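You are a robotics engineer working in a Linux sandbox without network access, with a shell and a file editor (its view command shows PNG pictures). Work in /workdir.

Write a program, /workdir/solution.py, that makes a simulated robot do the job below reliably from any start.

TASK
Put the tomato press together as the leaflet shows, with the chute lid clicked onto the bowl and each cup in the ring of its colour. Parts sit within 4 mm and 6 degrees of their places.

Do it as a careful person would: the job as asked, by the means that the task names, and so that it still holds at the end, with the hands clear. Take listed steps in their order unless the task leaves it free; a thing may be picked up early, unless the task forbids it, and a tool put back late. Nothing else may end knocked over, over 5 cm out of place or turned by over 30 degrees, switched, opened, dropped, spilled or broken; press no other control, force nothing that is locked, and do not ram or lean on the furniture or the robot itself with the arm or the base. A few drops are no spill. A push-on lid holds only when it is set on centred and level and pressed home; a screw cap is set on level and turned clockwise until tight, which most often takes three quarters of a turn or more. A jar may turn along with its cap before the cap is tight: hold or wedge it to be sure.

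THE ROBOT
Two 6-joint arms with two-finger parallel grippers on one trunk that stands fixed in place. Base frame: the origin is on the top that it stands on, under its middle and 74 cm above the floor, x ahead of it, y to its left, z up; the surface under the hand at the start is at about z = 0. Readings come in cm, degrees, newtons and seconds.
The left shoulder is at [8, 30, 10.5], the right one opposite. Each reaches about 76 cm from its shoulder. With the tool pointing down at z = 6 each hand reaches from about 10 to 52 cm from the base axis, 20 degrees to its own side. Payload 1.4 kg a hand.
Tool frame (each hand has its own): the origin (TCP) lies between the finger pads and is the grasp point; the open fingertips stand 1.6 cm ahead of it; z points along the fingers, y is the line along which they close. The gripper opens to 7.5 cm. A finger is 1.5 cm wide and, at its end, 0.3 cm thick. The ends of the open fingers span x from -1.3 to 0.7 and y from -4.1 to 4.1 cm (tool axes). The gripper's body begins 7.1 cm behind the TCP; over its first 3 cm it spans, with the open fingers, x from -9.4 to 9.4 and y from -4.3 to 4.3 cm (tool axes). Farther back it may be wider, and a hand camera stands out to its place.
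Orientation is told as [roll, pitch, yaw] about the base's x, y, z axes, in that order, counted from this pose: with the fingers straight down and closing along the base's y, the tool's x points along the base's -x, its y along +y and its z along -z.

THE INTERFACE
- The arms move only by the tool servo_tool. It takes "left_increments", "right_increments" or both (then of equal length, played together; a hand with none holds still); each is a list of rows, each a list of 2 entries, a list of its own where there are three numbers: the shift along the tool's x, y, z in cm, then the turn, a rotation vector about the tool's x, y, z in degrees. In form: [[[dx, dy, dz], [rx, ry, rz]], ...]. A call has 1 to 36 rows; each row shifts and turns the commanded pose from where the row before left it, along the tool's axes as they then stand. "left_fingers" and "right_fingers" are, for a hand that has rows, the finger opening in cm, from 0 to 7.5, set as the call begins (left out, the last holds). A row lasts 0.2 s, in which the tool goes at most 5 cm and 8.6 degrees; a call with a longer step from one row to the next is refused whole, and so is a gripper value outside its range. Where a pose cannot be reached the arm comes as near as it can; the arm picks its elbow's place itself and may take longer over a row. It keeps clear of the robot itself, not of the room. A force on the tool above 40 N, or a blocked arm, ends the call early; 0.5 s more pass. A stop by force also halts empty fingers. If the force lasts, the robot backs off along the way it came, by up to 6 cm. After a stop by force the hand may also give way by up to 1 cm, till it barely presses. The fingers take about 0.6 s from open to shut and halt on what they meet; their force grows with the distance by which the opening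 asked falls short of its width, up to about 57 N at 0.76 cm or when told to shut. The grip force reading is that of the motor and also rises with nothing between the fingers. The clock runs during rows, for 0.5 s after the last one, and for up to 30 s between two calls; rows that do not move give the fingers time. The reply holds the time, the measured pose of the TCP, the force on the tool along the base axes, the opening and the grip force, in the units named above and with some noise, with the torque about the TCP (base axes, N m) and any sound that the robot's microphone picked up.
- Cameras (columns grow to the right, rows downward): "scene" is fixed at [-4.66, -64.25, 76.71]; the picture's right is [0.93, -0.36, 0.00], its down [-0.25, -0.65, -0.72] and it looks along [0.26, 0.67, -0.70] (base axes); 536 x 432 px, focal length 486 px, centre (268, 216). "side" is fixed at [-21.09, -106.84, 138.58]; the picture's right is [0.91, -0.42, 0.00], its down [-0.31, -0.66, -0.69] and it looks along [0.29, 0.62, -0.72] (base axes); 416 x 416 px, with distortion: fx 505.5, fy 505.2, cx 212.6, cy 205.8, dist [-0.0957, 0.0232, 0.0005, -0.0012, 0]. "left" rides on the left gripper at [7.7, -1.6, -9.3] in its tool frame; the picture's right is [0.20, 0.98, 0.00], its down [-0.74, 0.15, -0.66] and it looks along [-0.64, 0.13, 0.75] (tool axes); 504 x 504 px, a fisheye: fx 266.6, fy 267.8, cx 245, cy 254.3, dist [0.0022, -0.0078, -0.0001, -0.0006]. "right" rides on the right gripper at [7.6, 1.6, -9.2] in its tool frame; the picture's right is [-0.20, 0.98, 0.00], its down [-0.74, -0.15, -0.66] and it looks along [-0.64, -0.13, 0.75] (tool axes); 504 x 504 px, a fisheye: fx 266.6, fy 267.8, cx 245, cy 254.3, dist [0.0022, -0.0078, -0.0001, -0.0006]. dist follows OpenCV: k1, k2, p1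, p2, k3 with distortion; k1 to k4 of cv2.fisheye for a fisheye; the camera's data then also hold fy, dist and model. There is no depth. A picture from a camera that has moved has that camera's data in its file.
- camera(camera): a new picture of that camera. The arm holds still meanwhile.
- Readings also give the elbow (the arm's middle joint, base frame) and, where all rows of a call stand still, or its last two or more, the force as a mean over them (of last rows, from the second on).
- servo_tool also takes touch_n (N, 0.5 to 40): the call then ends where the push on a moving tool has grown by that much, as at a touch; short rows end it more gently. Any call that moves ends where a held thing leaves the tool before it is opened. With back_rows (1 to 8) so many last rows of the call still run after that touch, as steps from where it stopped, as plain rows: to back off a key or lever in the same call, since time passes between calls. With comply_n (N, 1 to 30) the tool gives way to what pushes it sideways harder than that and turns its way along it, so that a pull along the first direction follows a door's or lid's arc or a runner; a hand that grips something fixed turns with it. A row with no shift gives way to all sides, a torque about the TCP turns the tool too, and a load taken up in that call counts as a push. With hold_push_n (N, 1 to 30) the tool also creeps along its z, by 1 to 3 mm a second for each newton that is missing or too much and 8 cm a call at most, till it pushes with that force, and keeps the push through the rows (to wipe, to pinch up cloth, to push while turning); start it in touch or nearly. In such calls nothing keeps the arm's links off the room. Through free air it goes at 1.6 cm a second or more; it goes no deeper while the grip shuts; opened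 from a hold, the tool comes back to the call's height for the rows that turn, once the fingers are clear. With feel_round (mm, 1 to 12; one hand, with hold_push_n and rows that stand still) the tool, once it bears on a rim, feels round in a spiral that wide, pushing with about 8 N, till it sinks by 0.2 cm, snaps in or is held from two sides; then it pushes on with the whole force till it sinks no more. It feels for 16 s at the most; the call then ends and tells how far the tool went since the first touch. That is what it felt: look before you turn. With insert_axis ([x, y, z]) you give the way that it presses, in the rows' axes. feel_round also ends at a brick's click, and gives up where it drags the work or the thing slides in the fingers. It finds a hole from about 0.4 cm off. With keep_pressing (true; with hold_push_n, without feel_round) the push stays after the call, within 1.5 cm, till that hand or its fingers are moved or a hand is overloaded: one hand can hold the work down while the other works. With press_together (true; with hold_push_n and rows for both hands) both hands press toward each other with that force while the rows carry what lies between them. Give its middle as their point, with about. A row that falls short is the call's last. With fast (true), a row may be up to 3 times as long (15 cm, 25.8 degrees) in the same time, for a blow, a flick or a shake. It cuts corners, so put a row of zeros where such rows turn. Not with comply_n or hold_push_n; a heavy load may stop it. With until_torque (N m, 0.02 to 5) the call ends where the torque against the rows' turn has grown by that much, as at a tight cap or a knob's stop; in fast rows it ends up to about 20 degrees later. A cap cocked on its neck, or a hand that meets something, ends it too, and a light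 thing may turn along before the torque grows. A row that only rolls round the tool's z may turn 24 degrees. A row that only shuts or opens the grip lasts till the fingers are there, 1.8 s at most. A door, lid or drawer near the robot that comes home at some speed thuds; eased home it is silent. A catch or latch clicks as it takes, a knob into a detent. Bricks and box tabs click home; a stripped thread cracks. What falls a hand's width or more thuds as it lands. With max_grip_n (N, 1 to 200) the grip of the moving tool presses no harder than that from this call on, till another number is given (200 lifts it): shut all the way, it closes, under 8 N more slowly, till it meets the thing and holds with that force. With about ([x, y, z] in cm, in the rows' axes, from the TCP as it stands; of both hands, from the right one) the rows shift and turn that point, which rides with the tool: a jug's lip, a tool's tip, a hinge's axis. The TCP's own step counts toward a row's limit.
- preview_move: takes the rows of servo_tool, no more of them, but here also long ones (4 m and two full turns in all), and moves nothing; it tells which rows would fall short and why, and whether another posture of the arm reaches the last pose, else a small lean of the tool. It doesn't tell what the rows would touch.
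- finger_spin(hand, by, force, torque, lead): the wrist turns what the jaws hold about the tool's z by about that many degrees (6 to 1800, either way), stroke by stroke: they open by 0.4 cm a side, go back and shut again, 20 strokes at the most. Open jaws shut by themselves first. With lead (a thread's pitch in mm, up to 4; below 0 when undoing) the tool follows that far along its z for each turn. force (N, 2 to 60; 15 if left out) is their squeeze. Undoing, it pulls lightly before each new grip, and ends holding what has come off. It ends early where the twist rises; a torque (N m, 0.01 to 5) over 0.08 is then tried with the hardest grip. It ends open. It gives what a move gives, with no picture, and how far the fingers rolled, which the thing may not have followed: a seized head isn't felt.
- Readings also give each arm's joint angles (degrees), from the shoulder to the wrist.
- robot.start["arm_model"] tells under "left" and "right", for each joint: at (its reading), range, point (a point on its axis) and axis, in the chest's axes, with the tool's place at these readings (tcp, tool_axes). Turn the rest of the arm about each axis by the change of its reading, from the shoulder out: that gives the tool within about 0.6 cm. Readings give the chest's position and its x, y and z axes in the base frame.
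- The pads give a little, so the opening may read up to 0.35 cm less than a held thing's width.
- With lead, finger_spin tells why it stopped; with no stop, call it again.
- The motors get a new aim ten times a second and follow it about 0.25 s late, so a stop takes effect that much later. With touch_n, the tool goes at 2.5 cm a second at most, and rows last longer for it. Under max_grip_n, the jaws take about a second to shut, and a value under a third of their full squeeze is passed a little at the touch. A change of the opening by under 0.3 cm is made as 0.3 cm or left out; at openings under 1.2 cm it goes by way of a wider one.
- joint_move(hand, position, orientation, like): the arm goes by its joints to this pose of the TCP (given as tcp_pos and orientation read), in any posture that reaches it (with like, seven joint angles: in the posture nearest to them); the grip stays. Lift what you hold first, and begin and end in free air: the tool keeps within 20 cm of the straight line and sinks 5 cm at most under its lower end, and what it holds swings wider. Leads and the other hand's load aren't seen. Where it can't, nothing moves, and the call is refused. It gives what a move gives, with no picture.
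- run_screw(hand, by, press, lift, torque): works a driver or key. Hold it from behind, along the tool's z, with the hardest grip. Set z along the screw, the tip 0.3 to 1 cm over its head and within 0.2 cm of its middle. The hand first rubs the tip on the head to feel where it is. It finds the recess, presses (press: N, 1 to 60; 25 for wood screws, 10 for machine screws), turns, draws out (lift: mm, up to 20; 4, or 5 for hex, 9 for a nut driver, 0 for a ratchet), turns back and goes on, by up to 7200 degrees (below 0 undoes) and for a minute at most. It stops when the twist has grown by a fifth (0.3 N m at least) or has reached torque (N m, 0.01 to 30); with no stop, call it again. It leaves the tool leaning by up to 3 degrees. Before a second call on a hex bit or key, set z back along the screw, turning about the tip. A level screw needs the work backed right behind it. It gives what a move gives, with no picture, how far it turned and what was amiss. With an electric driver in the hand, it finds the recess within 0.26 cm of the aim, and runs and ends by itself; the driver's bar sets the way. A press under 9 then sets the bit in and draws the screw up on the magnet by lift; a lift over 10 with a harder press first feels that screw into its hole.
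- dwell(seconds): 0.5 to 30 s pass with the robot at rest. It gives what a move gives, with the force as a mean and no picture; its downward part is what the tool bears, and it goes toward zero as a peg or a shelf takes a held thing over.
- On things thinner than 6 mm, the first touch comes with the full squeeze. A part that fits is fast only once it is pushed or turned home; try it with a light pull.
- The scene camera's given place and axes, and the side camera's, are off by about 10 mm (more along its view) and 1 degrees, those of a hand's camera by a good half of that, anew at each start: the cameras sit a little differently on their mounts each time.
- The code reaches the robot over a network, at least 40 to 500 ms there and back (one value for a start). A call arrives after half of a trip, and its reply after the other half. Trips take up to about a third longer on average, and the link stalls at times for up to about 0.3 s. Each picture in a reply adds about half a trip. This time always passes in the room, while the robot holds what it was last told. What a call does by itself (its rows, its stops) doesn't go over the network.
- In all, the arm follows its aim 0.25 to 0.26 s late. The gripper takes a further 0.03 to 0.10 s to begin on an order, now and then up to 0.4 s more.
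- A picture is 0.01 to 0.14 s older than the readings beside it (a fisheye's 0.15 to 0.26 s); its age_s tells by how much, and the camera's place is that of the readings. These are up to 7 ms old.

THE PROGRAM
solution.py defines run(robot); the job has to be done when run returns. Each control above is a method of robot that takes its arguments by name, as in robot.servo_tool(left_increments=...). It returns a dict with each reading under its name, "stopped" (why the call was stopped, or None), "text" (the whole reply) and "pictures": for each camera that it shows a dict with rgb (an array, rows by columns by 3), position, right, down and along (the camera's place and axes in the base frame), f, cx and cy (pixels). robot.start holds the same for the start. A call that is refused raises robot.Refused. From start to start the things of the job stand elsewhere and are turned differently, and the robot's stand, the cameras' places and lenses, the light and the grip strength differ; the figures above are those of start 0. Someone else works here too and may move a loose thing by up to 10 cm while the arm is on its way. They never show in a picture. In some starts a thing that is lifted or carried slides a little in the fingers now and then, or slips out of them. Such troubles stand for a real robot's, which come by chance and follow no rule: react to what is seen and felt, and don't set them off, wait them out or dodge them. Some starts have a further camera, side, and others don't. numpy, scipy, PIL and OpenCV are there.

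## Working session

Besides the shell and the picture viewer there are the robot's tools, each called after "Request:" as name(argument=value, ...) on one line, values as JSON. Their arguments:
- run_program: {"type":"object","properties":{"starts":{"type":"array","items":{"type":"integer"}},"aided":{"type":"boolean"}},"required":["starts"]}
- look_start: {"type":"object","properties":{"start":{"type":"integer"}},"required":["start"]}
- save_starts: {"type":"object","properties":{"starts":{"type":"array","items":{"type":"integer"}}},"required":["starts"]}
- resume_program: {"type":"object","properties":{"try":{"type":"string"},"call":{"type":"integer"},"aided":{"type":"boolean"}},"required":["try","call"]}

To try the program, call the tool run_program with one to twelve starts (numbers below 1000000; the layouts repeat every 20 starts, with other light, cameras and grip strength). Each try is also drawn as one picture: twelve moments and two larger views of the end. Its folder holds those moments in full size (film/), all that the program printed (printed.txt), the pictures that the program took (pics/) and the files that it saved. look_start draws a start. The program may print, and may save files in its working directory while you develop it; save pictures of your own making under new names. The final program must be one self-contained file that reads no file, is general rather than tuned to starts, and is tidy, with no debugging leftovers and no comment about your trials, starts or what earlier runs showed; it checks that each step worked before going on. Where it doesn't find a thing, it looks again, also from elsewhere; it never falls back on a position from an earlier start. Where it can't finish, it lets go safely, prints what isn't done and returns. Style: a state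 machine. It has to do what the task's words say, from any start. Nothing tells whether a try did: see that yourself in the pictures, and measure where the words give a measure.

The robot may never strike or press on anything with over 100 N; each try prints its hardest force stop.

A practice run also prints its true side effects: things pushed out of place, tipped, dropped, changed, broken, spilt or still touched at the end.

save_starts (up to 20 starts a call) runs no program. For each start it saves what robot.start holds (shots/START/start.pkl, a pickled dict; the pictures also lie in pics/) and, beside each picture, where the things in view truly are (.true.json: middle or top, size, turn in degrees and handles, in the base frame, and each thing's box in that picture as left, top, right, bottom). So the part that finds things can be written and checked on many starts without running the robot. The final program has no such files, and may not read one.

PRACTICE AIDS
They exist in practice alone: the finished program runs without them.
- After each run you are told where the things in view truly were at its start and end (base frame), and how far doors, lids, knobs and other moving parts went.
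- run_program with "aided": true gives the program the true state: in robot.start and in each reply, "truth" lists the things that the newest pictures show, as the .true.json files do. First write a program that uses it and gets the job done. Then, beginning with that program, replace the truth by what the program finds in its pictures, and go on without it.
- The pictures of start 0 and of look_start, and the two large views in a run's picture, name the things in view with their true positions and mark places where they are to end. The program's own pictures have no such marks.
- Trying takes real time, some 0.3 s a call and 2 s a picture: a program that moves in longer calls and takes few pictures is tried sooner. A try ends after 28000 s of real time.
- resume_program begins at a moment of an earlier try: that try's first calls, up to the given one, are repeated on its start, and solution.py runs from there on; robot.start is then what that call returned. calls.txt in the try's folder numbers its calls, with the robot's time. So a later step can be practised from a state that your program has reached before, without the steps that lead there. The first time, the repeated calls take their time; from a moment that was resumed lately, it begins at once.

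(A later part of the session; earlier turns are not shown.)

View /workdir/runs/056_start166/film.png

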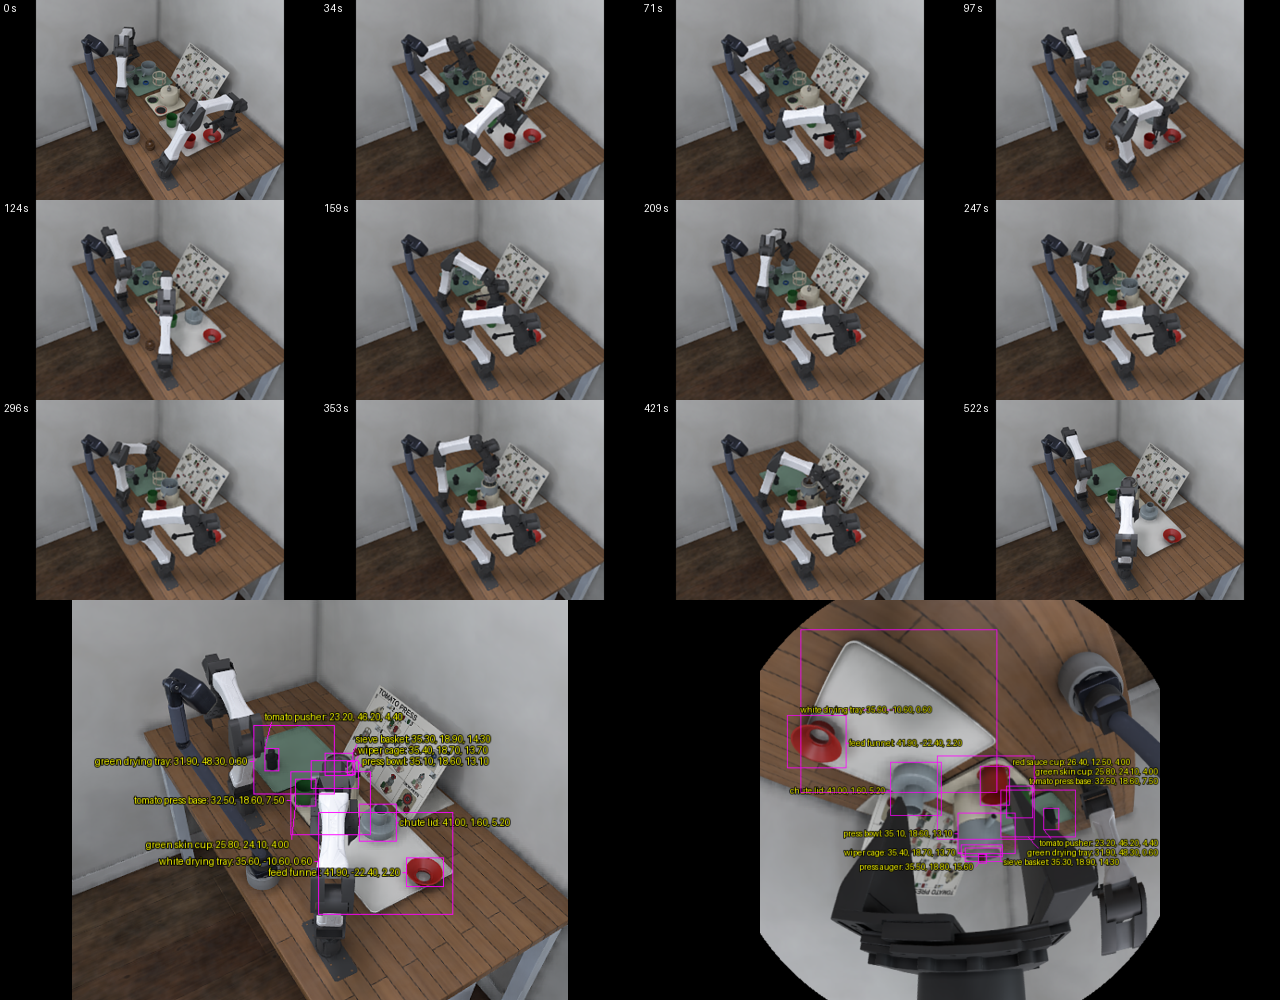

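```bash
cd /workdir && sed -n 1427,1790p solution.py
```

```text
# ---------------------------------------------------------------- grips and ways

TURNS = np.arange(0, 360, 10)
DROPS = np.array([0, 0.3, 0.5, 0.7, 0.9, 1.1])
UNEASY = np.array([110, np.inf, np.inf, np.inf, 70, 130])
STAND_OFF, HOVER, FAR, LEAST_ROOM = 3.5, 2.0, 4.0, 0.15


@dataclasses.dataclass
class Hold:
    """A way to hold a part."""

    lip: tuple          # radius and height of the edge that the fingers pass; at radius 0 they take it across
    depth: float        # how far they pass it
    width: float        # of what they hold
    gape: float         # how much wider than that they are opened
    tilts: tuple        # of the tool from the upright
    lean: float = 0     # of the wall that they hold
    shut: float = 0     # for a soft ring, the opening that is asked for first
    firm: float = 0     # and the narrower one with which it is carried if it gives
    slant: bool = False  # the fingers come and go along their own length, and not along the wall
    upturned: bool = False  # they come from the part's foot
    askew: float = 0    # they come at this angle to the wall, and turn the part by it as they shut

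    def stance(self, part):
        """The pose for which the part is gripped: its own, but a soft ring that leans is taken as if it lay level."""
        middle = shift(*part.middle)
        M = part.world @ middle
        if not self.shut or abs(M[2, 2]) < 0.5:
            return part.world
        return pose(turn_onto(M[:3, 2], UP * np.sign(M[2, 2])) @ M[:3, :3], M[:3, 3]) @ inv(middle)

    def grip(self, turn, side, tilt):
        """The tool's pose in the part's axes, and the way in which it comes off the part."""
        wall = rot_z(turn) @ rot_x(-side * (self.lean + self.askew))
        R = wall @ rot_y(-tilt) @ TOOL_DOWN
        tips = rot_z(turn) @ [0, side * self.lip[0], self.lip[1]]
        beyond = self.depth / 2 * math.tan(math.radians(tilt - 20)) if tilt < 55 else 1.2
        tips += wall @ [max(beyond, -1.2), 0, -self.depth]
        away = -R[:, 2] / max(math.cos(math.radians(tilt)), 0.7) if self.slant else wall[:, 2]
        axes = pose(rot_x(180), (0, 0, self.lip[1])) if self.upturned else np.eye(4)
        return axes @ pose(R, tips - R @ [-0.13, 0, 1.6]), axes[:3, :3] @ away

    def for_setting_aside(self):
        """The same hold at all the tilts that may help to set a part down elsewhere, or to stand it up.

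        Close to a shoulder, only a narrow range of them near the upright is within reach."""
        tilts = range(-15, 46, 15) if self.shut or self.lip[0] else range(-45, 121, 15)
        return dataclasses.replace(self, tilts=(*tilts, -10, -5, 5), slant=not self.shut)


@dataclasses.dataclass(eq=False)
class Step:
    """A step of the leaflet."""

    part: str
    host: str           # what it sits on
    seat: np.ndarray    # its pose in the host's axes
    entry: float        # the height over the seat at which the narrow fit begins
    weight: float
    holds: list
    spares: tuple = ()  # further holds, good only for setting it aside
    brinks: tuple = ()  # holds on the little that stands out of its seat, good only for turning it there
    period: int = 10    # it fits its seat at every so many degrees of turn
    play: float = 0     # how far it can turn either way in that fit
    clicks: bool = False
    aside: bool = False  # it is only set down on the table, to be taken anew
    offered: bool = False  # it isn't even set down, but held out to the other hand
    in_place: bool = False  # it isn't lifted, but only turned

    def set_aside(self, base, place, period=10):
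        """The step that sets the same part down at a pose on the table."""
        holds = [hold.for_setting_aside() for hold in self.holds] + list(self.spares)
        return Step(self.part, "base", inv(base.world) @ place, 0.5, self.weight, holds, period=period, aside=True)

    def offer(self, base, place):
        """The step that takes the same part as it lies on its head, and holds it out at a pose in the air."""
        step = self.set_aside(base, place)
        holds = [dataclasses.replace(hold, upturned=True) for hold in step.holds]
        return dataclasses.replace(step, holds=holds, offered=True)

    def turn_back(self, turn):
        """The step that turns the same part on its seat, from this turn to the nearest right one."""
        seat = self.seat @ spin(2, round(turn / self.period) * self.period)
        return Step(self.part, self.host, seat, 0, 0, self.brinks, period=360, aside=True, in_place=True)


def edgewise(radius, height):
    """The hold on a wide rim for which the tool lies nearly in the rim's plane."""
    return Hold((radius, height), 0.6, 0.7, 2.4, (55, 65, 72), slant=True)


def leaflet_steps(red_side):
    """The steps in their order; red_side is the side of the base (1 or -1) on which the red ring lies."""
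    tilts = (10, 20, 30, 40, 50)
    cups = [Step(name, "base", shift(side * RING[0], RING[1], 0.45), 0.85, 0.5,
                 [Hold((3.26, 7.0), 1.6, 0.35, 2.0, (0, 10, 20, 30, 40), lean=3)],
                 spares=[Hold((0, 7.0), 3.0, 6.5, 1.0, range(45, 121, 15), slant=True)])
            for name, side in (("red cup", red_side), ("green cup", -red_side))]
    return cups + [
        Step("bowl", "base", shift(0, 0, 9.9), 1.8, 1.6, [Hold((5.33, 6.2), 2.0, 0.4, 2.0, tilts)],
             spares=[edgewise(5.33, 6.2)], period=360, play=1.8),
        Step("seal", "base", shift(0, 0, 10.4), 1.3, 0.1,
             [Hold((0, 1.15), 0.87, 4.44, 1.1, (11, 14, 18, 22), shut=4.0, firm=3.3)],
             spares=[Hold((1.83, 1.15), 0.7, 0.7, 1.4, (-12, -5, 5, 15, 30, 45), slant=True, askew=askew)
                     for askew in (0, 12, 25)]),
        Step("cage", "bowl", shift(0, 0, 0.5), 5.7, 0.6, [Hold((4.78, 6.38), 1.0, 0.4, 1.8, tilts)],
             spares=[edgewise(4.78, 6.38)], period=60,
             brinks=[Hold((4.78, 6.38), 0.55 - tilt / 100, 0.4, 1.5, (tilt,)) for tilt in range(0, 31, 5)]),
        Step("sieve", "bowl", shift(0, 0, 0.5), 1.2, 0.9, [Hold((4.22, 7.6), 1.2, 0.45, 1.8, tilts)],
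             spares=[edgewise(4.22, 7.6)]),
        Step("auger", "base", shift(0, 0, 11.75), 2.6, 0.9, [Hold((0, 7.4), 1.9, 1.52, 2.0, tilts)],
             spares=[Hold((0, 4.6), 2.4, 5.6, 1.8, range(60, 136, 15), slant=True)], period=60, play=10),
        Step("lid", "bowl", shift(0, 0, 5.4), 0.9, 1.0, [Hold((0, 8.5), 2.8, 4.86, 2.2, tilts + (60,))], clicks=True),
        Step("funnel", "lid", shift(0, 0, 7.2), 1.3, 0.5,
             [Hold((5.18, 3.6), 1.8, 0.25, 1.7, (-20, 0, 20, 40), lean=48)]),
        Step("pusher", "lid", shift(0, 0, 4.25), 4.6, 1.0, [Hold((0, 7.9), 2.2, 2.56, 2.0, (30, 40, 50, 60))],
             spares=[Hold((0, 4.3), 1.9, 3.84, 2.0, range(60, 136, 15), slant=True)])]


def tucked(swing):
    """A posture that is high and near the shoulder, with the camera on the table."""
    return np.array([swing, -27, 100, 85, 90, 0], float)


def facing(arm, thing):
    """Tucked postures: the first is swung toward a thing, the others ever farther outward."""
    swing = np.clip(-arm.side * heading((thing.world - arm.root)[:2, 3]), -80, 60)
    return [tucked(outward) for outward in np.arange(swing, -81, -12)]


def raised(M, by):
    return shift(0, 0, by) @ M


class Room:
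    """What an arm has to keep clear of, with the other arm as it stands or else parked in a given posture."""

    def __init__(self, scene, arm, other, parked=None):
        self.scene, self.arm = scene, arm
        meeting, other_posture = (scene.carries(other), other.q) if parked is None else (False, parked)
        self.solids = [(MAST, np.eye(4), 0)] + [(t.bulk, t.world, LEAST_ROOM * t.flat) for t in scene.known()
                                                if t.holder is not arm and (meeting or t.holder is not other)]
        self.load = [np.pad(apply(t.pose, t.points[::len(t.points) // 150 + 1]), ((0, 0), (0, 1)))
                     for t in scene.known() if t.holder is arm]
        feet = [apply(t.world, t.points)[:, 2].min() for t in scene.known() if t.small]
        self.floor = min(feet + [0.3]) - LEAST_ROOM
        berth, sparse = (0.7, 1) if meeting else (4, 7)
        hand = placed(other.true_tool(other_posture), gripper_balls(other.side, other.width))
        self.other = np.r_[self.links(other, other_posture), hand[hand[:, 3] > 0], hand[::sparse]] + [0, 0, 0, berth]

    def without(self, thing):
        room = copy.copy(self)
        room.solids = [entry for entry in self.solids if entry[0] is not thing.bulk]
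        return room

    @staticmethod
    def links(arm, q):
        frames = link_frames(arm.side, q)
        return np.concatenate([placed(frames[k], balls) for k, balls in LINK_BALLS.items()], -2)

    def gaps(self, q, width, loaded=True):
        """For each posture, the room left to the table, to the other arm, to each thing and to itself, up to FAR."""
        hand = np.vstack([gripper_balls(self.arm.side, width), *(self.load if loaded else [])])
        links, hand, bulky = self.links(self.arm, q), placed(self.arm.true_tool(q), hand), hand[:, 3] > 0
        body, upper_arm = hand[:, bulky, None], links[:, None, :len(LINK_BALLS[1])]
        to_itself = (norm((body - upper_arm)[..., :3], axis=-1) - (body + upper_arm)[..., 3]).min((1, 2)) + 0.3
        balls = np.concatenate([hand, links], 1)
        centres, radii = balls[..., :3].reshape(-1, 3), balls[..., 3].ravel()
        near = norm(centres - self.other[:, :3].mean(0), axis=1) < 40
        to_arm = np.full(len(centres), np.inf)
        to_arm[near] = (cdist(centres[near], self.other[:, :3]) - self.other[:, 3]).min(1)
        to_things = [distance_to(solids, M, centres, FAR + radii) + give for solids, M, give in self.solids]
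        gaps = [centres[:, 2] - self.floor, to_arm] + to_things
        gaps = (np.array(gaps) - radii).reshape(len(gaps), len(q), -1).min(2)
        return np.minimum(np.c_[gaps.T, to_itself], FAR)

    def strain(self, tools, width, least=LEAST_ROOM):
        """For rows of tool poses, the cost of each pose: it grows near the joints' limits and near things.

        It is infinite for the whole row where one of its poses is out of reach."""
        q = self.arm.posture_for(tools)
        reached = norm((self.arm.true_tool(q) - tools)[..., :3, 3], axis=-1) < 0.1
        slack = np.where(reached, leeway(q), -1)
        cost = 4 * np.exp(-np.maximum(slack, 0) / 5) + (((q - [0, 0, 0, 0, 90, 0]) / UNEASY) ** 2).sum(-1)
        fine = slack.min(1) > 1
        cost[~fine] = np.inf
        if fine.any():
            gaps = self.gaps(q[fine].reshape(-1, 6), width, loaded=False).reshape(fine.sum(), q.shape[1], -1)
            cost[fine] += np.where(gaps.min(2) > least, 5 * np.exp(-gaps / 0.7).sum(2), np.inf)
        return cost

    def detours(self, q, backs=(0, 7)):
        """Postures over this one, and between it and the tucked one."""
        tool, out = forward(self.arm.side, q), [tucked(q[0]), (q + tucked(q[0])) / 2]
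        across = rot_z(-self.arm.side * q[0])[:, 1]
        for rise, back in itertools.product((2.5, 5, 8, 12, 17), backs):
            for pitch in (0, 10, 20, 30, 40):
                place = tool[:3, 3] + rise * UP - back * np.cross(across, UP)
                higher = pose(rot(-pitch * across) @ tool[:3, :3], place)
                if leeway(inverse(self.arm.side, higher)) > 1:
                    out.append(inverse(self.arm.side, higher))
                    break
        return out

    def route(self, goal, width, margin):
        """The postures that lead the arm clear of everything to goal, or None."""
        side, nodes = self.arm.side, [self.arm.q] + self.detours(self.arm.q)
        first = len(nodes)
        nodes += self.detours(goal) + [goal]
        ends = np.array([nodes[0], goal])
        end_gaps, end_places = self.gaps(ends, width), forward(side, ends)[:, :3, 3]

        @functools.cache
        def length(i, j):
            return way_length(side, nodes[i], nodes[j])

        @functools.cache
        def clear(i, j):
            q = np.linspace(nodes[i], nodes[j], int(length(i, j) / 1.5) + 2)
            away = cdist(forward(side, q)[:, :3, 3], end_places)[..., None]
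            needed = np.minimum(end_gaps - 0.3 * np.abs(end_gaps) - 0.15 + 0.06 * margin * away, margin).min(1)
            return all((self.gaps(q[some], width) > needed[some]).all() for some in (np.s_[1::4], np.s_[:]))

        last = len(nodes) - 1
        ways = [(0, last)] + [(0, k, last) for k in range(1, last)]
        ways += [(0, i, j, last) for i in range(1, first) for j in range(first, last)]
        for way in sorted(ways, key=lambda w: sum(length(*leg) + 4 for leg in zip(w, w[1:]))):
            if all(clear(*leg) for leg in sorted(zip(way, way[1:]), key=lambda leg: length(*leg))):
                return [nodes[k] for k in way[1:]]
        return None


@dataclasses.dataclass
class Plan:
    arm: Arm
    hold: Hold
    choice: tuple       # of the hold's turns, sides and tilts
    grip: np.ndarray    # the tool's pose in the part's axes
    away: np.ndarray    # the way off the part, in its axes
    turn: float         # of the part on its seat
    drop: float         # the height over the seat at which it is let go
    cost: float

    def before(self, part, distance):
        """The tool's pose when its fingers are that far off the part."""
        return self.hold.stance(part) @ shift(*self.away * (self.hold.depth + distance)) @ self.grip

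    def on(self, part):
        """The tool's pose when it holds the part."""
        return self.hold.stance(part) @ self.grip

    def righted(self):
        """The plan for the part as it sits once the fingers are shut."""
        grip, away = dataclasses.replace(self.hold, askew=0).grip(*self.choice)
        return dataclasses.replace(self, grip=grip, away=away)


def seat_of(scene, step):
    return scene.things[step.host].world @ step.seat


def clear_height(scene, part, place):
    """The height at which a part that rises from this place is clear of all that stands round it."""
    points = np.concatenate([apply(t.world, t.points) for t in scene.known() if t is not part])
    under = norm((points - place[:3, 3])[:, :2], axis=1) < part.foot + 0.3
    return points[under, 2].max(initial=0) + 0.3 + HOVER


def hover_height(scene, step):
    """How high over its seat a part is clear of all that stands round the seat."""
    seat = seat_of(scene, step)
    clear = 0 if step.in_place else clear_height(scene, scene.things[step.part], seat) - seat[2, 3]
    return max(clear, step.entry + HOVER)


def put_costs(room, step, hold, grips, least=LEAST_ROOM):
    """For tool poses in the seat's axes: what it costs to set the part down so, and from what height it drops.

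    One that is held out is best held aslant, which leaves the other hand an easy way to it."""
    heights = np.r_[DROPS, np.linspace(DROPS[-1], hover_height(room.scene, step), 4)[1:]]
    lifts = np.array([shift(0, 0, h) for h in heights])
    strain = room.strain(lifts @ seat_of(room.scene, step) @ grips[:, None], hold.width + 0.6, least)
    costs = np.maximum.accumulate(strain[:, ::-1], axis=1)[:, ::-1][:, :len(DROPS)] + 2.5 * DROPS
    return costs.min(1) + 4 * step.offered * grips[:, 1, 1] ** 6, DROPS[costs.argmin(1)]


def best_plan(room, later_room, step, shunned, near):
    """The grip with which this arm can best take the part where it stands, and set it on its seat.

    The fingers may meet nothing else as they shut. Grips like the shunned ones cost more, and so do those far from
    the tool's pose near."""
    part, best = room.scene.things[step.part], None
    fits = (TURNS - TURNS[:, None]) % step.period == 0
    for hold in step.holds:
        for tilt, side in itertools.product(hold.tilts, (-1, 1) if hold.lip[0] else (1,)):
            grips, aways = (np.array(v) for v in zip(*(hold.grip(turn, side, tilt) for turn in TURNS)))
            backs = np.array([[shift(*away * d) for d in (0, hold.depth, hold.depth + STAND_OFF)] for away in aways])
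            tools = hold.stance(part) @ backs @ grips[:, None]
            take = room.strain(tools, hold.width + hold.gape).max(1) + abs(tilt - 25) / 40
            skew = np.abs(tools[:, 0, :3, 1] @ part.world[:3, 2]) * bool(hold.shut)
            take += np.where(skew < 0.25, 8 * skew, np.inf) + hold.askew / 10
            for earlier in shunned:
                take += 3 * np.exp(-norm((grips - earlier)[:, :3, :3], axis=(1, 2)) / 0.5)
            if near is not None:
                take += np.minimum(norm((tools[:, -1] - near) * [4, 4, 4, 0.5], axis=(1, 2)), 2.5)
            if take.min() >= (best.cost if best else np.inf):
                continue
            take[np.isinf(room.without(part).strain(tools[:, :1], hold.width + 0.5, least=0)[:, 0])] = np.inf
            put, drops = put_costs(later_room, step, hold, grips)
            costs = np.where(fits, take[:, None] + put, np.inf)
            i, j = np.unravel_index(costs.argmin(), costs.shape)
            if costs[i, j] < (best.cost if best else np.inf):
                best = Plan(room.arm, hold, (TURNS[i], side, tilt), grips[i], aways[i],
                            TURNS[j] - TURNS[i], drops[j], costs[i, j])
    return best


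def plan_as_held(room, step, plan):
    """The plan again, for the way in which the part truly sits in the fingers; None if it can't be set down so."""
    turns = (plan.turn + TURNS)[TURNS % step.period == 0]
    grips = spin(2, turns) @ inv(room.scene.things[step.part].pose)
    put, drops = put_costs(room, step, plan.hold, grips, least=0)
    put += np.minimum(np.abs(wrap(turns - plan.turn)) / 20, 1.5)
    k = put.argmin()
    return dataclasses.replace(plan, turn=turns[k], drop=drops[k]) if np.isfinite(put[k]) else None


def free_places(scene, part, count):
    """Level, roomy places among the things, and at a handy distance from a shoulder, for a part to stand on."""
    things = [t for t in scene.known() if t is not part]
    bounds = ConvexHull(np.concatenate([apply(t.world, t.points)[:, :2] for t in things])).equations
    places = TABLE[::37]
    places = places[(places @ bounds[:, :2].T + bounds[:, 2]).max(1) < -part.foot]
    places = np.c_[places, np.zeros(len(places))]
    for tray in (t for t in things if t.name in TRAYS):
        places[np.abs(apply(inv(tray.world), places))[:, :2].max(1) < tray.foot, 2] = part.stands_at
    R = rot_z(heading(scene.base.world[:, 0]))
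    outline = part.points[::len(part.points) // 80 + 1] @ R.T
    points = (places[:, None] + outline).reshape(-1, 3)
    rooms = [distance_to(t.bulk, t.world, points, 3).reshape(len(places), -1).min(1) + 1.5 * (t.name in TRAYS)
             for t in things]
    rooms = np.min(rooms, axis=0)
    to_shoulders = cdist(places[:, :2], [(6, 30), (6, -30)])
    worth = rooms - np.abs(to_shoulders - 36).min(1) / 6 - np.maximum(to_shoulders.max(1) - 55, 0) / 15
    chosen = []
    for k in np.argsort(-worth):
        if rooms[k] > 2 and len(chosen) < count and all(norm(places[k] - p) > 8 for p in chosen):
            chosen.append(places[k])
    return [pose(R, p) for p in chosen]


# ---------------------------------------------------------------- the job, as a state machine

LOOKOUTS = [(name, tucked(swing)) for name, swing in
            (("left", 15), ("right", 15), ("left", 60), ("right", 60), ("right", -35), ("left", -35))]
LOOKOUTS += [(name, np.array([swing, -2.0, 80, 84, 90, 0])) for name in SIDES for swing in (-20, 15, 50)]
MEETINGS = [pose(rot_x(90 * side), (40, 0, 27)) for side in SIDES.values()]
IN_HAND = sigmas(0.15, 0.15, 0.15, 2, 2, 2)
TURNED = sigmas(0, 0, 0, 0, 0, 15)
SET_DOWN = sigmas(0.15, 0.15, 0.3, 1.5, 1.5, 2)
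JOSTLED = sigmas(0.04, 0.04, 0.01, 0.1, 0.1, 0.3)
MOVED_AT_MOST, NEAR, ALL_ROUND = 14, 28, 60
LIGHT_PUSH = 3
```

```bash
cd /workdir && cat dev/off.py; cat dev/harness.py
```

```text
# offline: load a dumped state
import os,sys; os.makedirs('/tmp/off',exist_ok=True); _cwd=os.getcwd(); os.chdir('/tmp/off')
exec(open('/workdir/dev/harness.py').read()); os.chdir(_cwd)
class Fake:
    def __init__(s): s.start=start(0)
def job(run,name):
    d=pickle.load(open(sorted(glob.glob(f"/workdir/runs/{run}*/state{name}*"),key=len)[0],'rb')); j=Job(Fake()); load(j,d); return j
def pic(run,n):
    f=glob.glob(f'/workdir/runs/{run}*/pics/{n:03d}_*.png')[0]; d=json.load(open(f[:-4]+'.json')); d['rgb']=cv2.imread(f)[:,:,::-1]; return d
def shot(run,call):
    d=min(glob.glob(f"/workdir/runs/{run}*"),key=len); cams=[int(l.split()[0]) for l in open(d+'/calls.txt') if 'camera' in l]
    fs=[f for f in sorted(glob.glob(d+'/pics/*.png')) if not os.path.basename(f).startswith('000')]
    f=fs[len(fs)-len(cams)+cams.index(call)]; p=json.load(open(f[:-4]+'.json')); p['rgb']=cv2.imread(f)[:,:,::-1]; return p
def relook(j,run,call):
    p=shot(run,call); a=j.arm; a.q=inverse(a.side,camera_pose(p)@inv(a.drawn_mount)); a.loosen(); j.view=View(p); return j.view
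# dev harness: logs, overlays, state dumps, resume
import sys; sys.path.insert(0,'/workdir/dev')
for _f in ('/workdir/dev/lib.py',): exec(open(_f).read())
from sv import NAMES,tpose
import builtins,traceback
cv2.setNumThreads(1)
CFG=json.load(open('/workdir/dev/cfg.json'))
TM={}; LOG=open('log.txt','w'); TILES=[]; ST={'calls':0,'looks':0,'state':'','truth':{},'reply':None}
def log(*a): builtins.print(*a,file=LOG,flush=True)
def print(*a,**k):
    builtins.print(*a,**k)
    if not k: log('!!',*a)
def f2(v): return ' '.join(f'{x:.2f}' for x in np.ravel(v))
class Proxy:
    def __init__(s,r): s._r=r; s.start=r.start; s.Refused=r.Refused
    def __getattr__(s,k):
        f=getattr(s._r,k)
        def g(**kw):
            ST['calls']+=1; t0=time.time(); r=f(**kw); TM[k]=TM.get(k,0)+time.time()-t0; TM['n'+k]=TM.get('n'+k,0)+1; TM['rows']=TM.get('rows',0)+sum(len(v) for a,v in kw.items() if 'incre' in a)
            if k!='camera': ST['reply']=r
            if r.get('truth'):
                T=r['truth']; T=T['things'] if isinstance(T,dict) else T
                ST['truth']={**{n:t for n,t in ST['truth'].items() if 'base' in n},**{t['name']:t for t in T}}
            odd=[l for l in r['text'].split('\n') if l and not l.startswith(('left_','right_','t:','chest','head','left joints allow','right joints allow','truth','taken'))]
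            if odd and k!='camera': log('    ##',k,{a:b for a,b in kw.items() if 'incre' not in a and a not in('like','position','orientation')},' | '.join(odd)[:400])
            return r
        return g
def wrapm(cls,name,after):
    f=getattr(cls,name)
    def g(s,*a,**k):
        r=f(s,*a,**k); after(s,r,*a,**k); return r
    g.__name__=name; setattr(cls,name,g)
def after_follow(s,r,postures,free=True,push=0,**k):
    e=(forward(s.side,s.q)-forward(s.side,postures[-1]))[:3,3]; R=ST['reply']
    log(f'    move#{ST["calls"]} {s.name[0]} n{len(postures)} err {f2(e)} dq {np.abs(s.q-postures[-1]).max():.1f} F {R[s.name+"_force"]} w {s.width}'+('' if free else f' push {push}'))
    builtins.print(json.dumps(dict(c=ST['calls'],arm=s.name,free=bool(free),push=float(push),n=len(postures),causes=ST.pop('causes',None),short=(postures[-1]-s.q).tolist(),lag=(inverse(s.side,s.aim)-s.q).tolist(),est=s.lag.tolist(),q=s.q.tolist(),held=ST.get('held'),at=list(s.weight_at),F=R[s.name+'_force'],T=R[s.name+'_ft_torque'])),file=LAGS,flush=True)
wrapm(Arm,'follow',after_follow)
wrapm(Arm,'learn_lag',lambda s,r,causes,*a: ST.update(causes=causes.tolist())); LAGS=open('lags.jsonl','w')
wrapm(Scene,'put',lambda s,r,t,h,*a: ST.update(held=t.name if isinstance(h,Arm) else None if ST.get('held')==t.name else ST.get('held')))
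wrapm(Arm,'set_fingers',lambda s,r,*a,**k: log(f'    fingers {a[0]:.2f} -> {s.width} {ST["reply"][s.name+"_grasp_force"]}'))
_accept=Scene.accept; FITS=[]
def accept(s,arm,view,thing,f,floor):
    M=inv(arm.camera)@thing.world; r=_accept(s,arm,view,thing,f,floor)
    if r is not None: FITS.append((thing,r,f,gap(M,f.pose),s.blockers(arm,thing)))
    return r
Scene.accept=accept
wrapm(Scene,'find',lambda s,r,arm,view,thing,*a,**k: ST['state']!='survey' and log('    find',thing.name,k or '',r,f2(thing.world[:3,3])+f' tilt {tilt_of(thing.world):.0f}' if r else ''))
def after_look(j,r,watched=None,*a,**k):
    ST['looks']+=1; arm=j.arm
    log(f'  look{ST["looks"]}#{ST["calls"]} {arm.name[0]}',r,'; '.join(f"{t.name} {f.score:.2f}/{f.count:.0f} d{np.linalg.norm(g[:3]):.2f} a{np.linalg.norm(g[3:5]):.1f}"+('' if ok else ' MISS') for t,ok,f,g,b in FITS))
    if j.todo and j.plan and j.part.pose is not None:
        O=j.off_seat(j.step); off=f'off seat {f2(O[:3,3])} tilt {tilt_of(O):.1f} yaw {heading(O[:,0]):.1f}'
        if j.holding: log('     inhand',f2(gap(inv(j.plan.grip),j.part.pose)),'|',off)
        elif j.part.holder is not None: log('     '+off)
        T=ST['truth']; n=NAMES[j.part.name]
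        if n in T and NAMES['base'] in T:
            t=T[n]; B=tpose('base',T[NAMES['base']]); E=inv(j.scene.base.world)@j.part.world; log('     truth',f2(apply(inv(B),t['centre'])),t['foot_top_z'],'tilt',t['tilt'],'yaw',round(wrap(t['yaw']-T[NAMES['base']]['yaw']),1),'| est',f2(apply(E,[0,-.45*(j.part.name=='bowl'),t['size'][2]/2])),f'yaw {heading(E[:,0]):.0f}')
    im=np.ascontiguousarray(cv2.resize((255*(j.view.rgb[:,:,::-1]/255.)**.75).astype(np.uint8),None,fx=2,fy=2,interpolation=cv2.INTER_CUBIC))
    for t,ok,f,g,b in FITS:
        for u in Outline(j.view,t.solids,f.pose,b,300).pixels: cv2.circle(im,tuple(np.rint((2*u+.5)*8).astype(int)),8,((255,0,255) if t is watched else (0,255,255)) if ok else (0,0,255),-1,cv2.LINE_AA,3)
    cv2.putText(im,f'{ST["looks"]} {j.step.part if j.todo else ""} {ST["state"]}',(5,25),0,.8,(0,255,255),2)
    cv2.imwrite(f'look{ST["looks"]:03d}.jpg',im,[1,85]); FITS.clear()
wrapm(Job,'look',after_look)
def dump(j):
    b=j.scene.belief; nm=lambda h:None if h is None else h.name
    return dict(cov=b.cov,rows={m.name:r for m,r in b.rows.items()},calls=ST['calls'],looks=ST['looks'],red=j.scene.red_side,
        steps={k:[(s.part,s.seat,s.period,s.offered) if s.aside and not s.in_place else s.part if not s.aside else (s.part,s.seat,s.period,s.offered) if s.aside else s.part for s in getattr(j,k)] for k in('todo','done')},
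        arms={n:{k:v for k,v in vars(a).items() if k not in('robot','belief')} for n,a in j.arms.items()},arm=j.arm.name,
        things={n:(t.pose,nm(t.holder),t.turn_proof,[s.frame for s in t.solids],t.astray) for n,t in j.scene.things.items()},
        job={k:v for k,v in vars(j).items() if k not in('robot','scene','arms','arm','view','plan','taken','todo','done','undone')},view=j.view and j.view.lens,
        plan=j.plan and {**vars(j.plan),'arm':j.plan.arm.name,'hold':vars(j.plan.hold)},taken=j.taken and {**vars(j.taken),'arm':j.taken.arm.name,'hold':vars(j.taken.hold)},state=ST['state'])
def load(j,d):
    b=j.scene.belief; M={**j.arms,**j.scene.things,None:None}
    b.cov=d['cov']; b.rows={M[n]:r for n,r in d['rows'].items()}; ST['calls']=d['calls']; ST['looks']=d['looks']; j.scene.red_side=d['red']
    for n,a in d['arms'].items(): vars(j.arms[n]).update(a)
    for n,(p,h,tp,fr,*ast) in d['things'].items():
        t=M[n]; t.pose,t.holder,t.turn_proof=p,M[h],tp; t.astray=bool(ast and ast[0])
    S={s.part:s for s in leaflet_steps(math.copysign(1,d['red']))}
    for k,v in d['steps'].items(): setattr(j,k,[S[s] if isinstance(s,str) else S[s[0]].offer(j.scene.base,j.scene.base.world@s[1]) if s[3:]==(True,) else S[s[0]].set_aside(j.scene.base,j.scene.base.world@s[1],s[2]) for s in v])
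    vars(j).update(d['job']); j.arm=M[d['arm']]
    if d['view'] is not None: j.view=View({**d['view'],'rgb':cv2.imdecode(d['view']['rgb'],1) if d['view']['rgb'].ndim<3 else d['view']['rgb']})
    for k in('plan','taken'):
        if d.get(k): setattr(j,k,Plan(**{'choice':(0,1,0),**d[k],'arm':M[d[k]['arm']],'hold':Hold(**d[k]['hold'])}))
_src=open('/workdir/src/j_job.py').read(); import re
STATES=sorted(set(re.findall(r'def (\w+)\(self\):',_src[_src.index('# The states'):])))
def wraps(n):
    f=getattr(Job,n)
    def g(j):
        ST['state']=n; d=dump(j)
        if d['view'] is not None: d['view']={**d['view'],'rgb':cv2.imencode('.jpg',j.view.rgb,[1,97 if n in('seek','lost') else 30])[1]}
        pickle.dump(d,open(f'state{ST["calls"]:03d}_{n}.pkl','wb'))
        log(f'{n} #{ST["calls"]}',(j.step.part+' aside'*j.step.aside) if j.todo else '',f'{time.time()-T0:.0f}s')
        if n=='choose' and j.todo and j.step.part==CFG.get('until'): return None
        r=f(j)
        if n=='begin': FITS.clear(); log('  missing',[t.name for t in j.scene.things.values() if t.pose is None],'red',round(j.scene.red_side))
        if n in('choose','reach','carry') and j.plan: p=j.plan; log(f'  plan {p.arm.name} tilt {tilt_of(p.grip@pose(TOOL_DOWN)):.0f} drop {p.drop} cost {p.cost:.1f}')
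        return r
    g.__name__=n; setattr(Job,n,g)
for _n in STATES: wraps(_n)
T0=time.time()
if CFG.get('extra'): exec(open(CFG['extra']).read())
def run(robot):
    global T0; T0=time.time()
    r=Proxy(robot)
    try:
        if CFG.get('resume'):
            d=pickle.load(open(CFG['resume'],'rb')); r.start=start(0); j=Job(r); load(j,d); j.run(getattr(j,d['state']))
        else:
            j=Job(r); j.run(j.rise)
    except Exception: log('!! CRASH',traceback.format_exc()); raise
    log('end',f'{time.time()-T0:.0f}s',{k:round(v) for k,v in TM.items()},'cpu',round(time.process_time()))
```

```bash
cd /workdir && export OMP_NUM_THREADS=1 OPENBLAS_NUM_THREADS=1 && grep -n "^choose\|plan " runs/055_start186/log.txt | tail -24; ls runs/055_start186/state*choose*; python - <<'E'
import cv2,numpy as np
ims=[cv2.imread(f'/workdir/runs/056_start166/pics/{n}.png') for n in ('197_left','202_left','206_left','208_left','214_right','218_right')]
cv2.imwrite('/workdir/out/m166.png',np.vstack([np.hstack(ims[:3]),np.hstack(ims[3:])]))
E
```

```text
175:  plan left tilt 30 drop 1.1 cost 8.0
189:  plan left tilt 30 drop 1.1 cost 8.0
208:choose #126 sieve 926s
209:  plan left tilt 30 drop 1.1 cost 8.1
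213:  plan left tilt 30 drop 1.1 cost 8.3
227:  plan left tilt 30 drop 1.1 cost 8.3
245:choose #147 auger 1023s
246:  plan left tilt 30 drop 0.0 cost 4.2
250:  plan left tilt 30 drop 0.0 cost 4.4
264:  plan left tilt 30 drop 0.0 cost 4.4
280:choose #166 lid 1117s
281:  plan left tilt 40 drop 0.0 cost 2.4
285:  plan left tilt 40 drop 0.0 cost 2.7
301:  plan left tilt 40 drop 0.0 cost 2.7
322:choose #190 funnel 1209s
323:  plan left tilt 51 drop 0.0 cost 4.4
327:  plan left tilt 51 drop 0.0 cost 4.6
345:  plan left tilt 51 drop 0.0 cost 4.6
361:choose #213 pusher 1292s
362:  plan left tilt 40 drop 0.0 cost 7.9
366:  plan left tilt 40 drop 0.0 cost 8.6
381:  plan left tilt 40 drop 0.3 cost 8.6
400:choose #238  1388s
401:  plan left tilt 40 drop 0.3 cost 8.6
runs/055_start186/state017_choose.pkl
runs/055_start186/state037_choose.pkl
runs/055_start186/state059_choose.pkl
runs/055_start186/state079_choose.pkl
runs/055_start186/state104_choose.pkl
runs/055_start186/state126_choose.pkl
runs/055_start186/state147_choose.pkl
runs/055_start186/state166_choose.pkl
runs/055_start186/state190_choose.pkl
runs/055_start186/state213_choose.pkl
runs/055_start186/state238_choose.pkl
```

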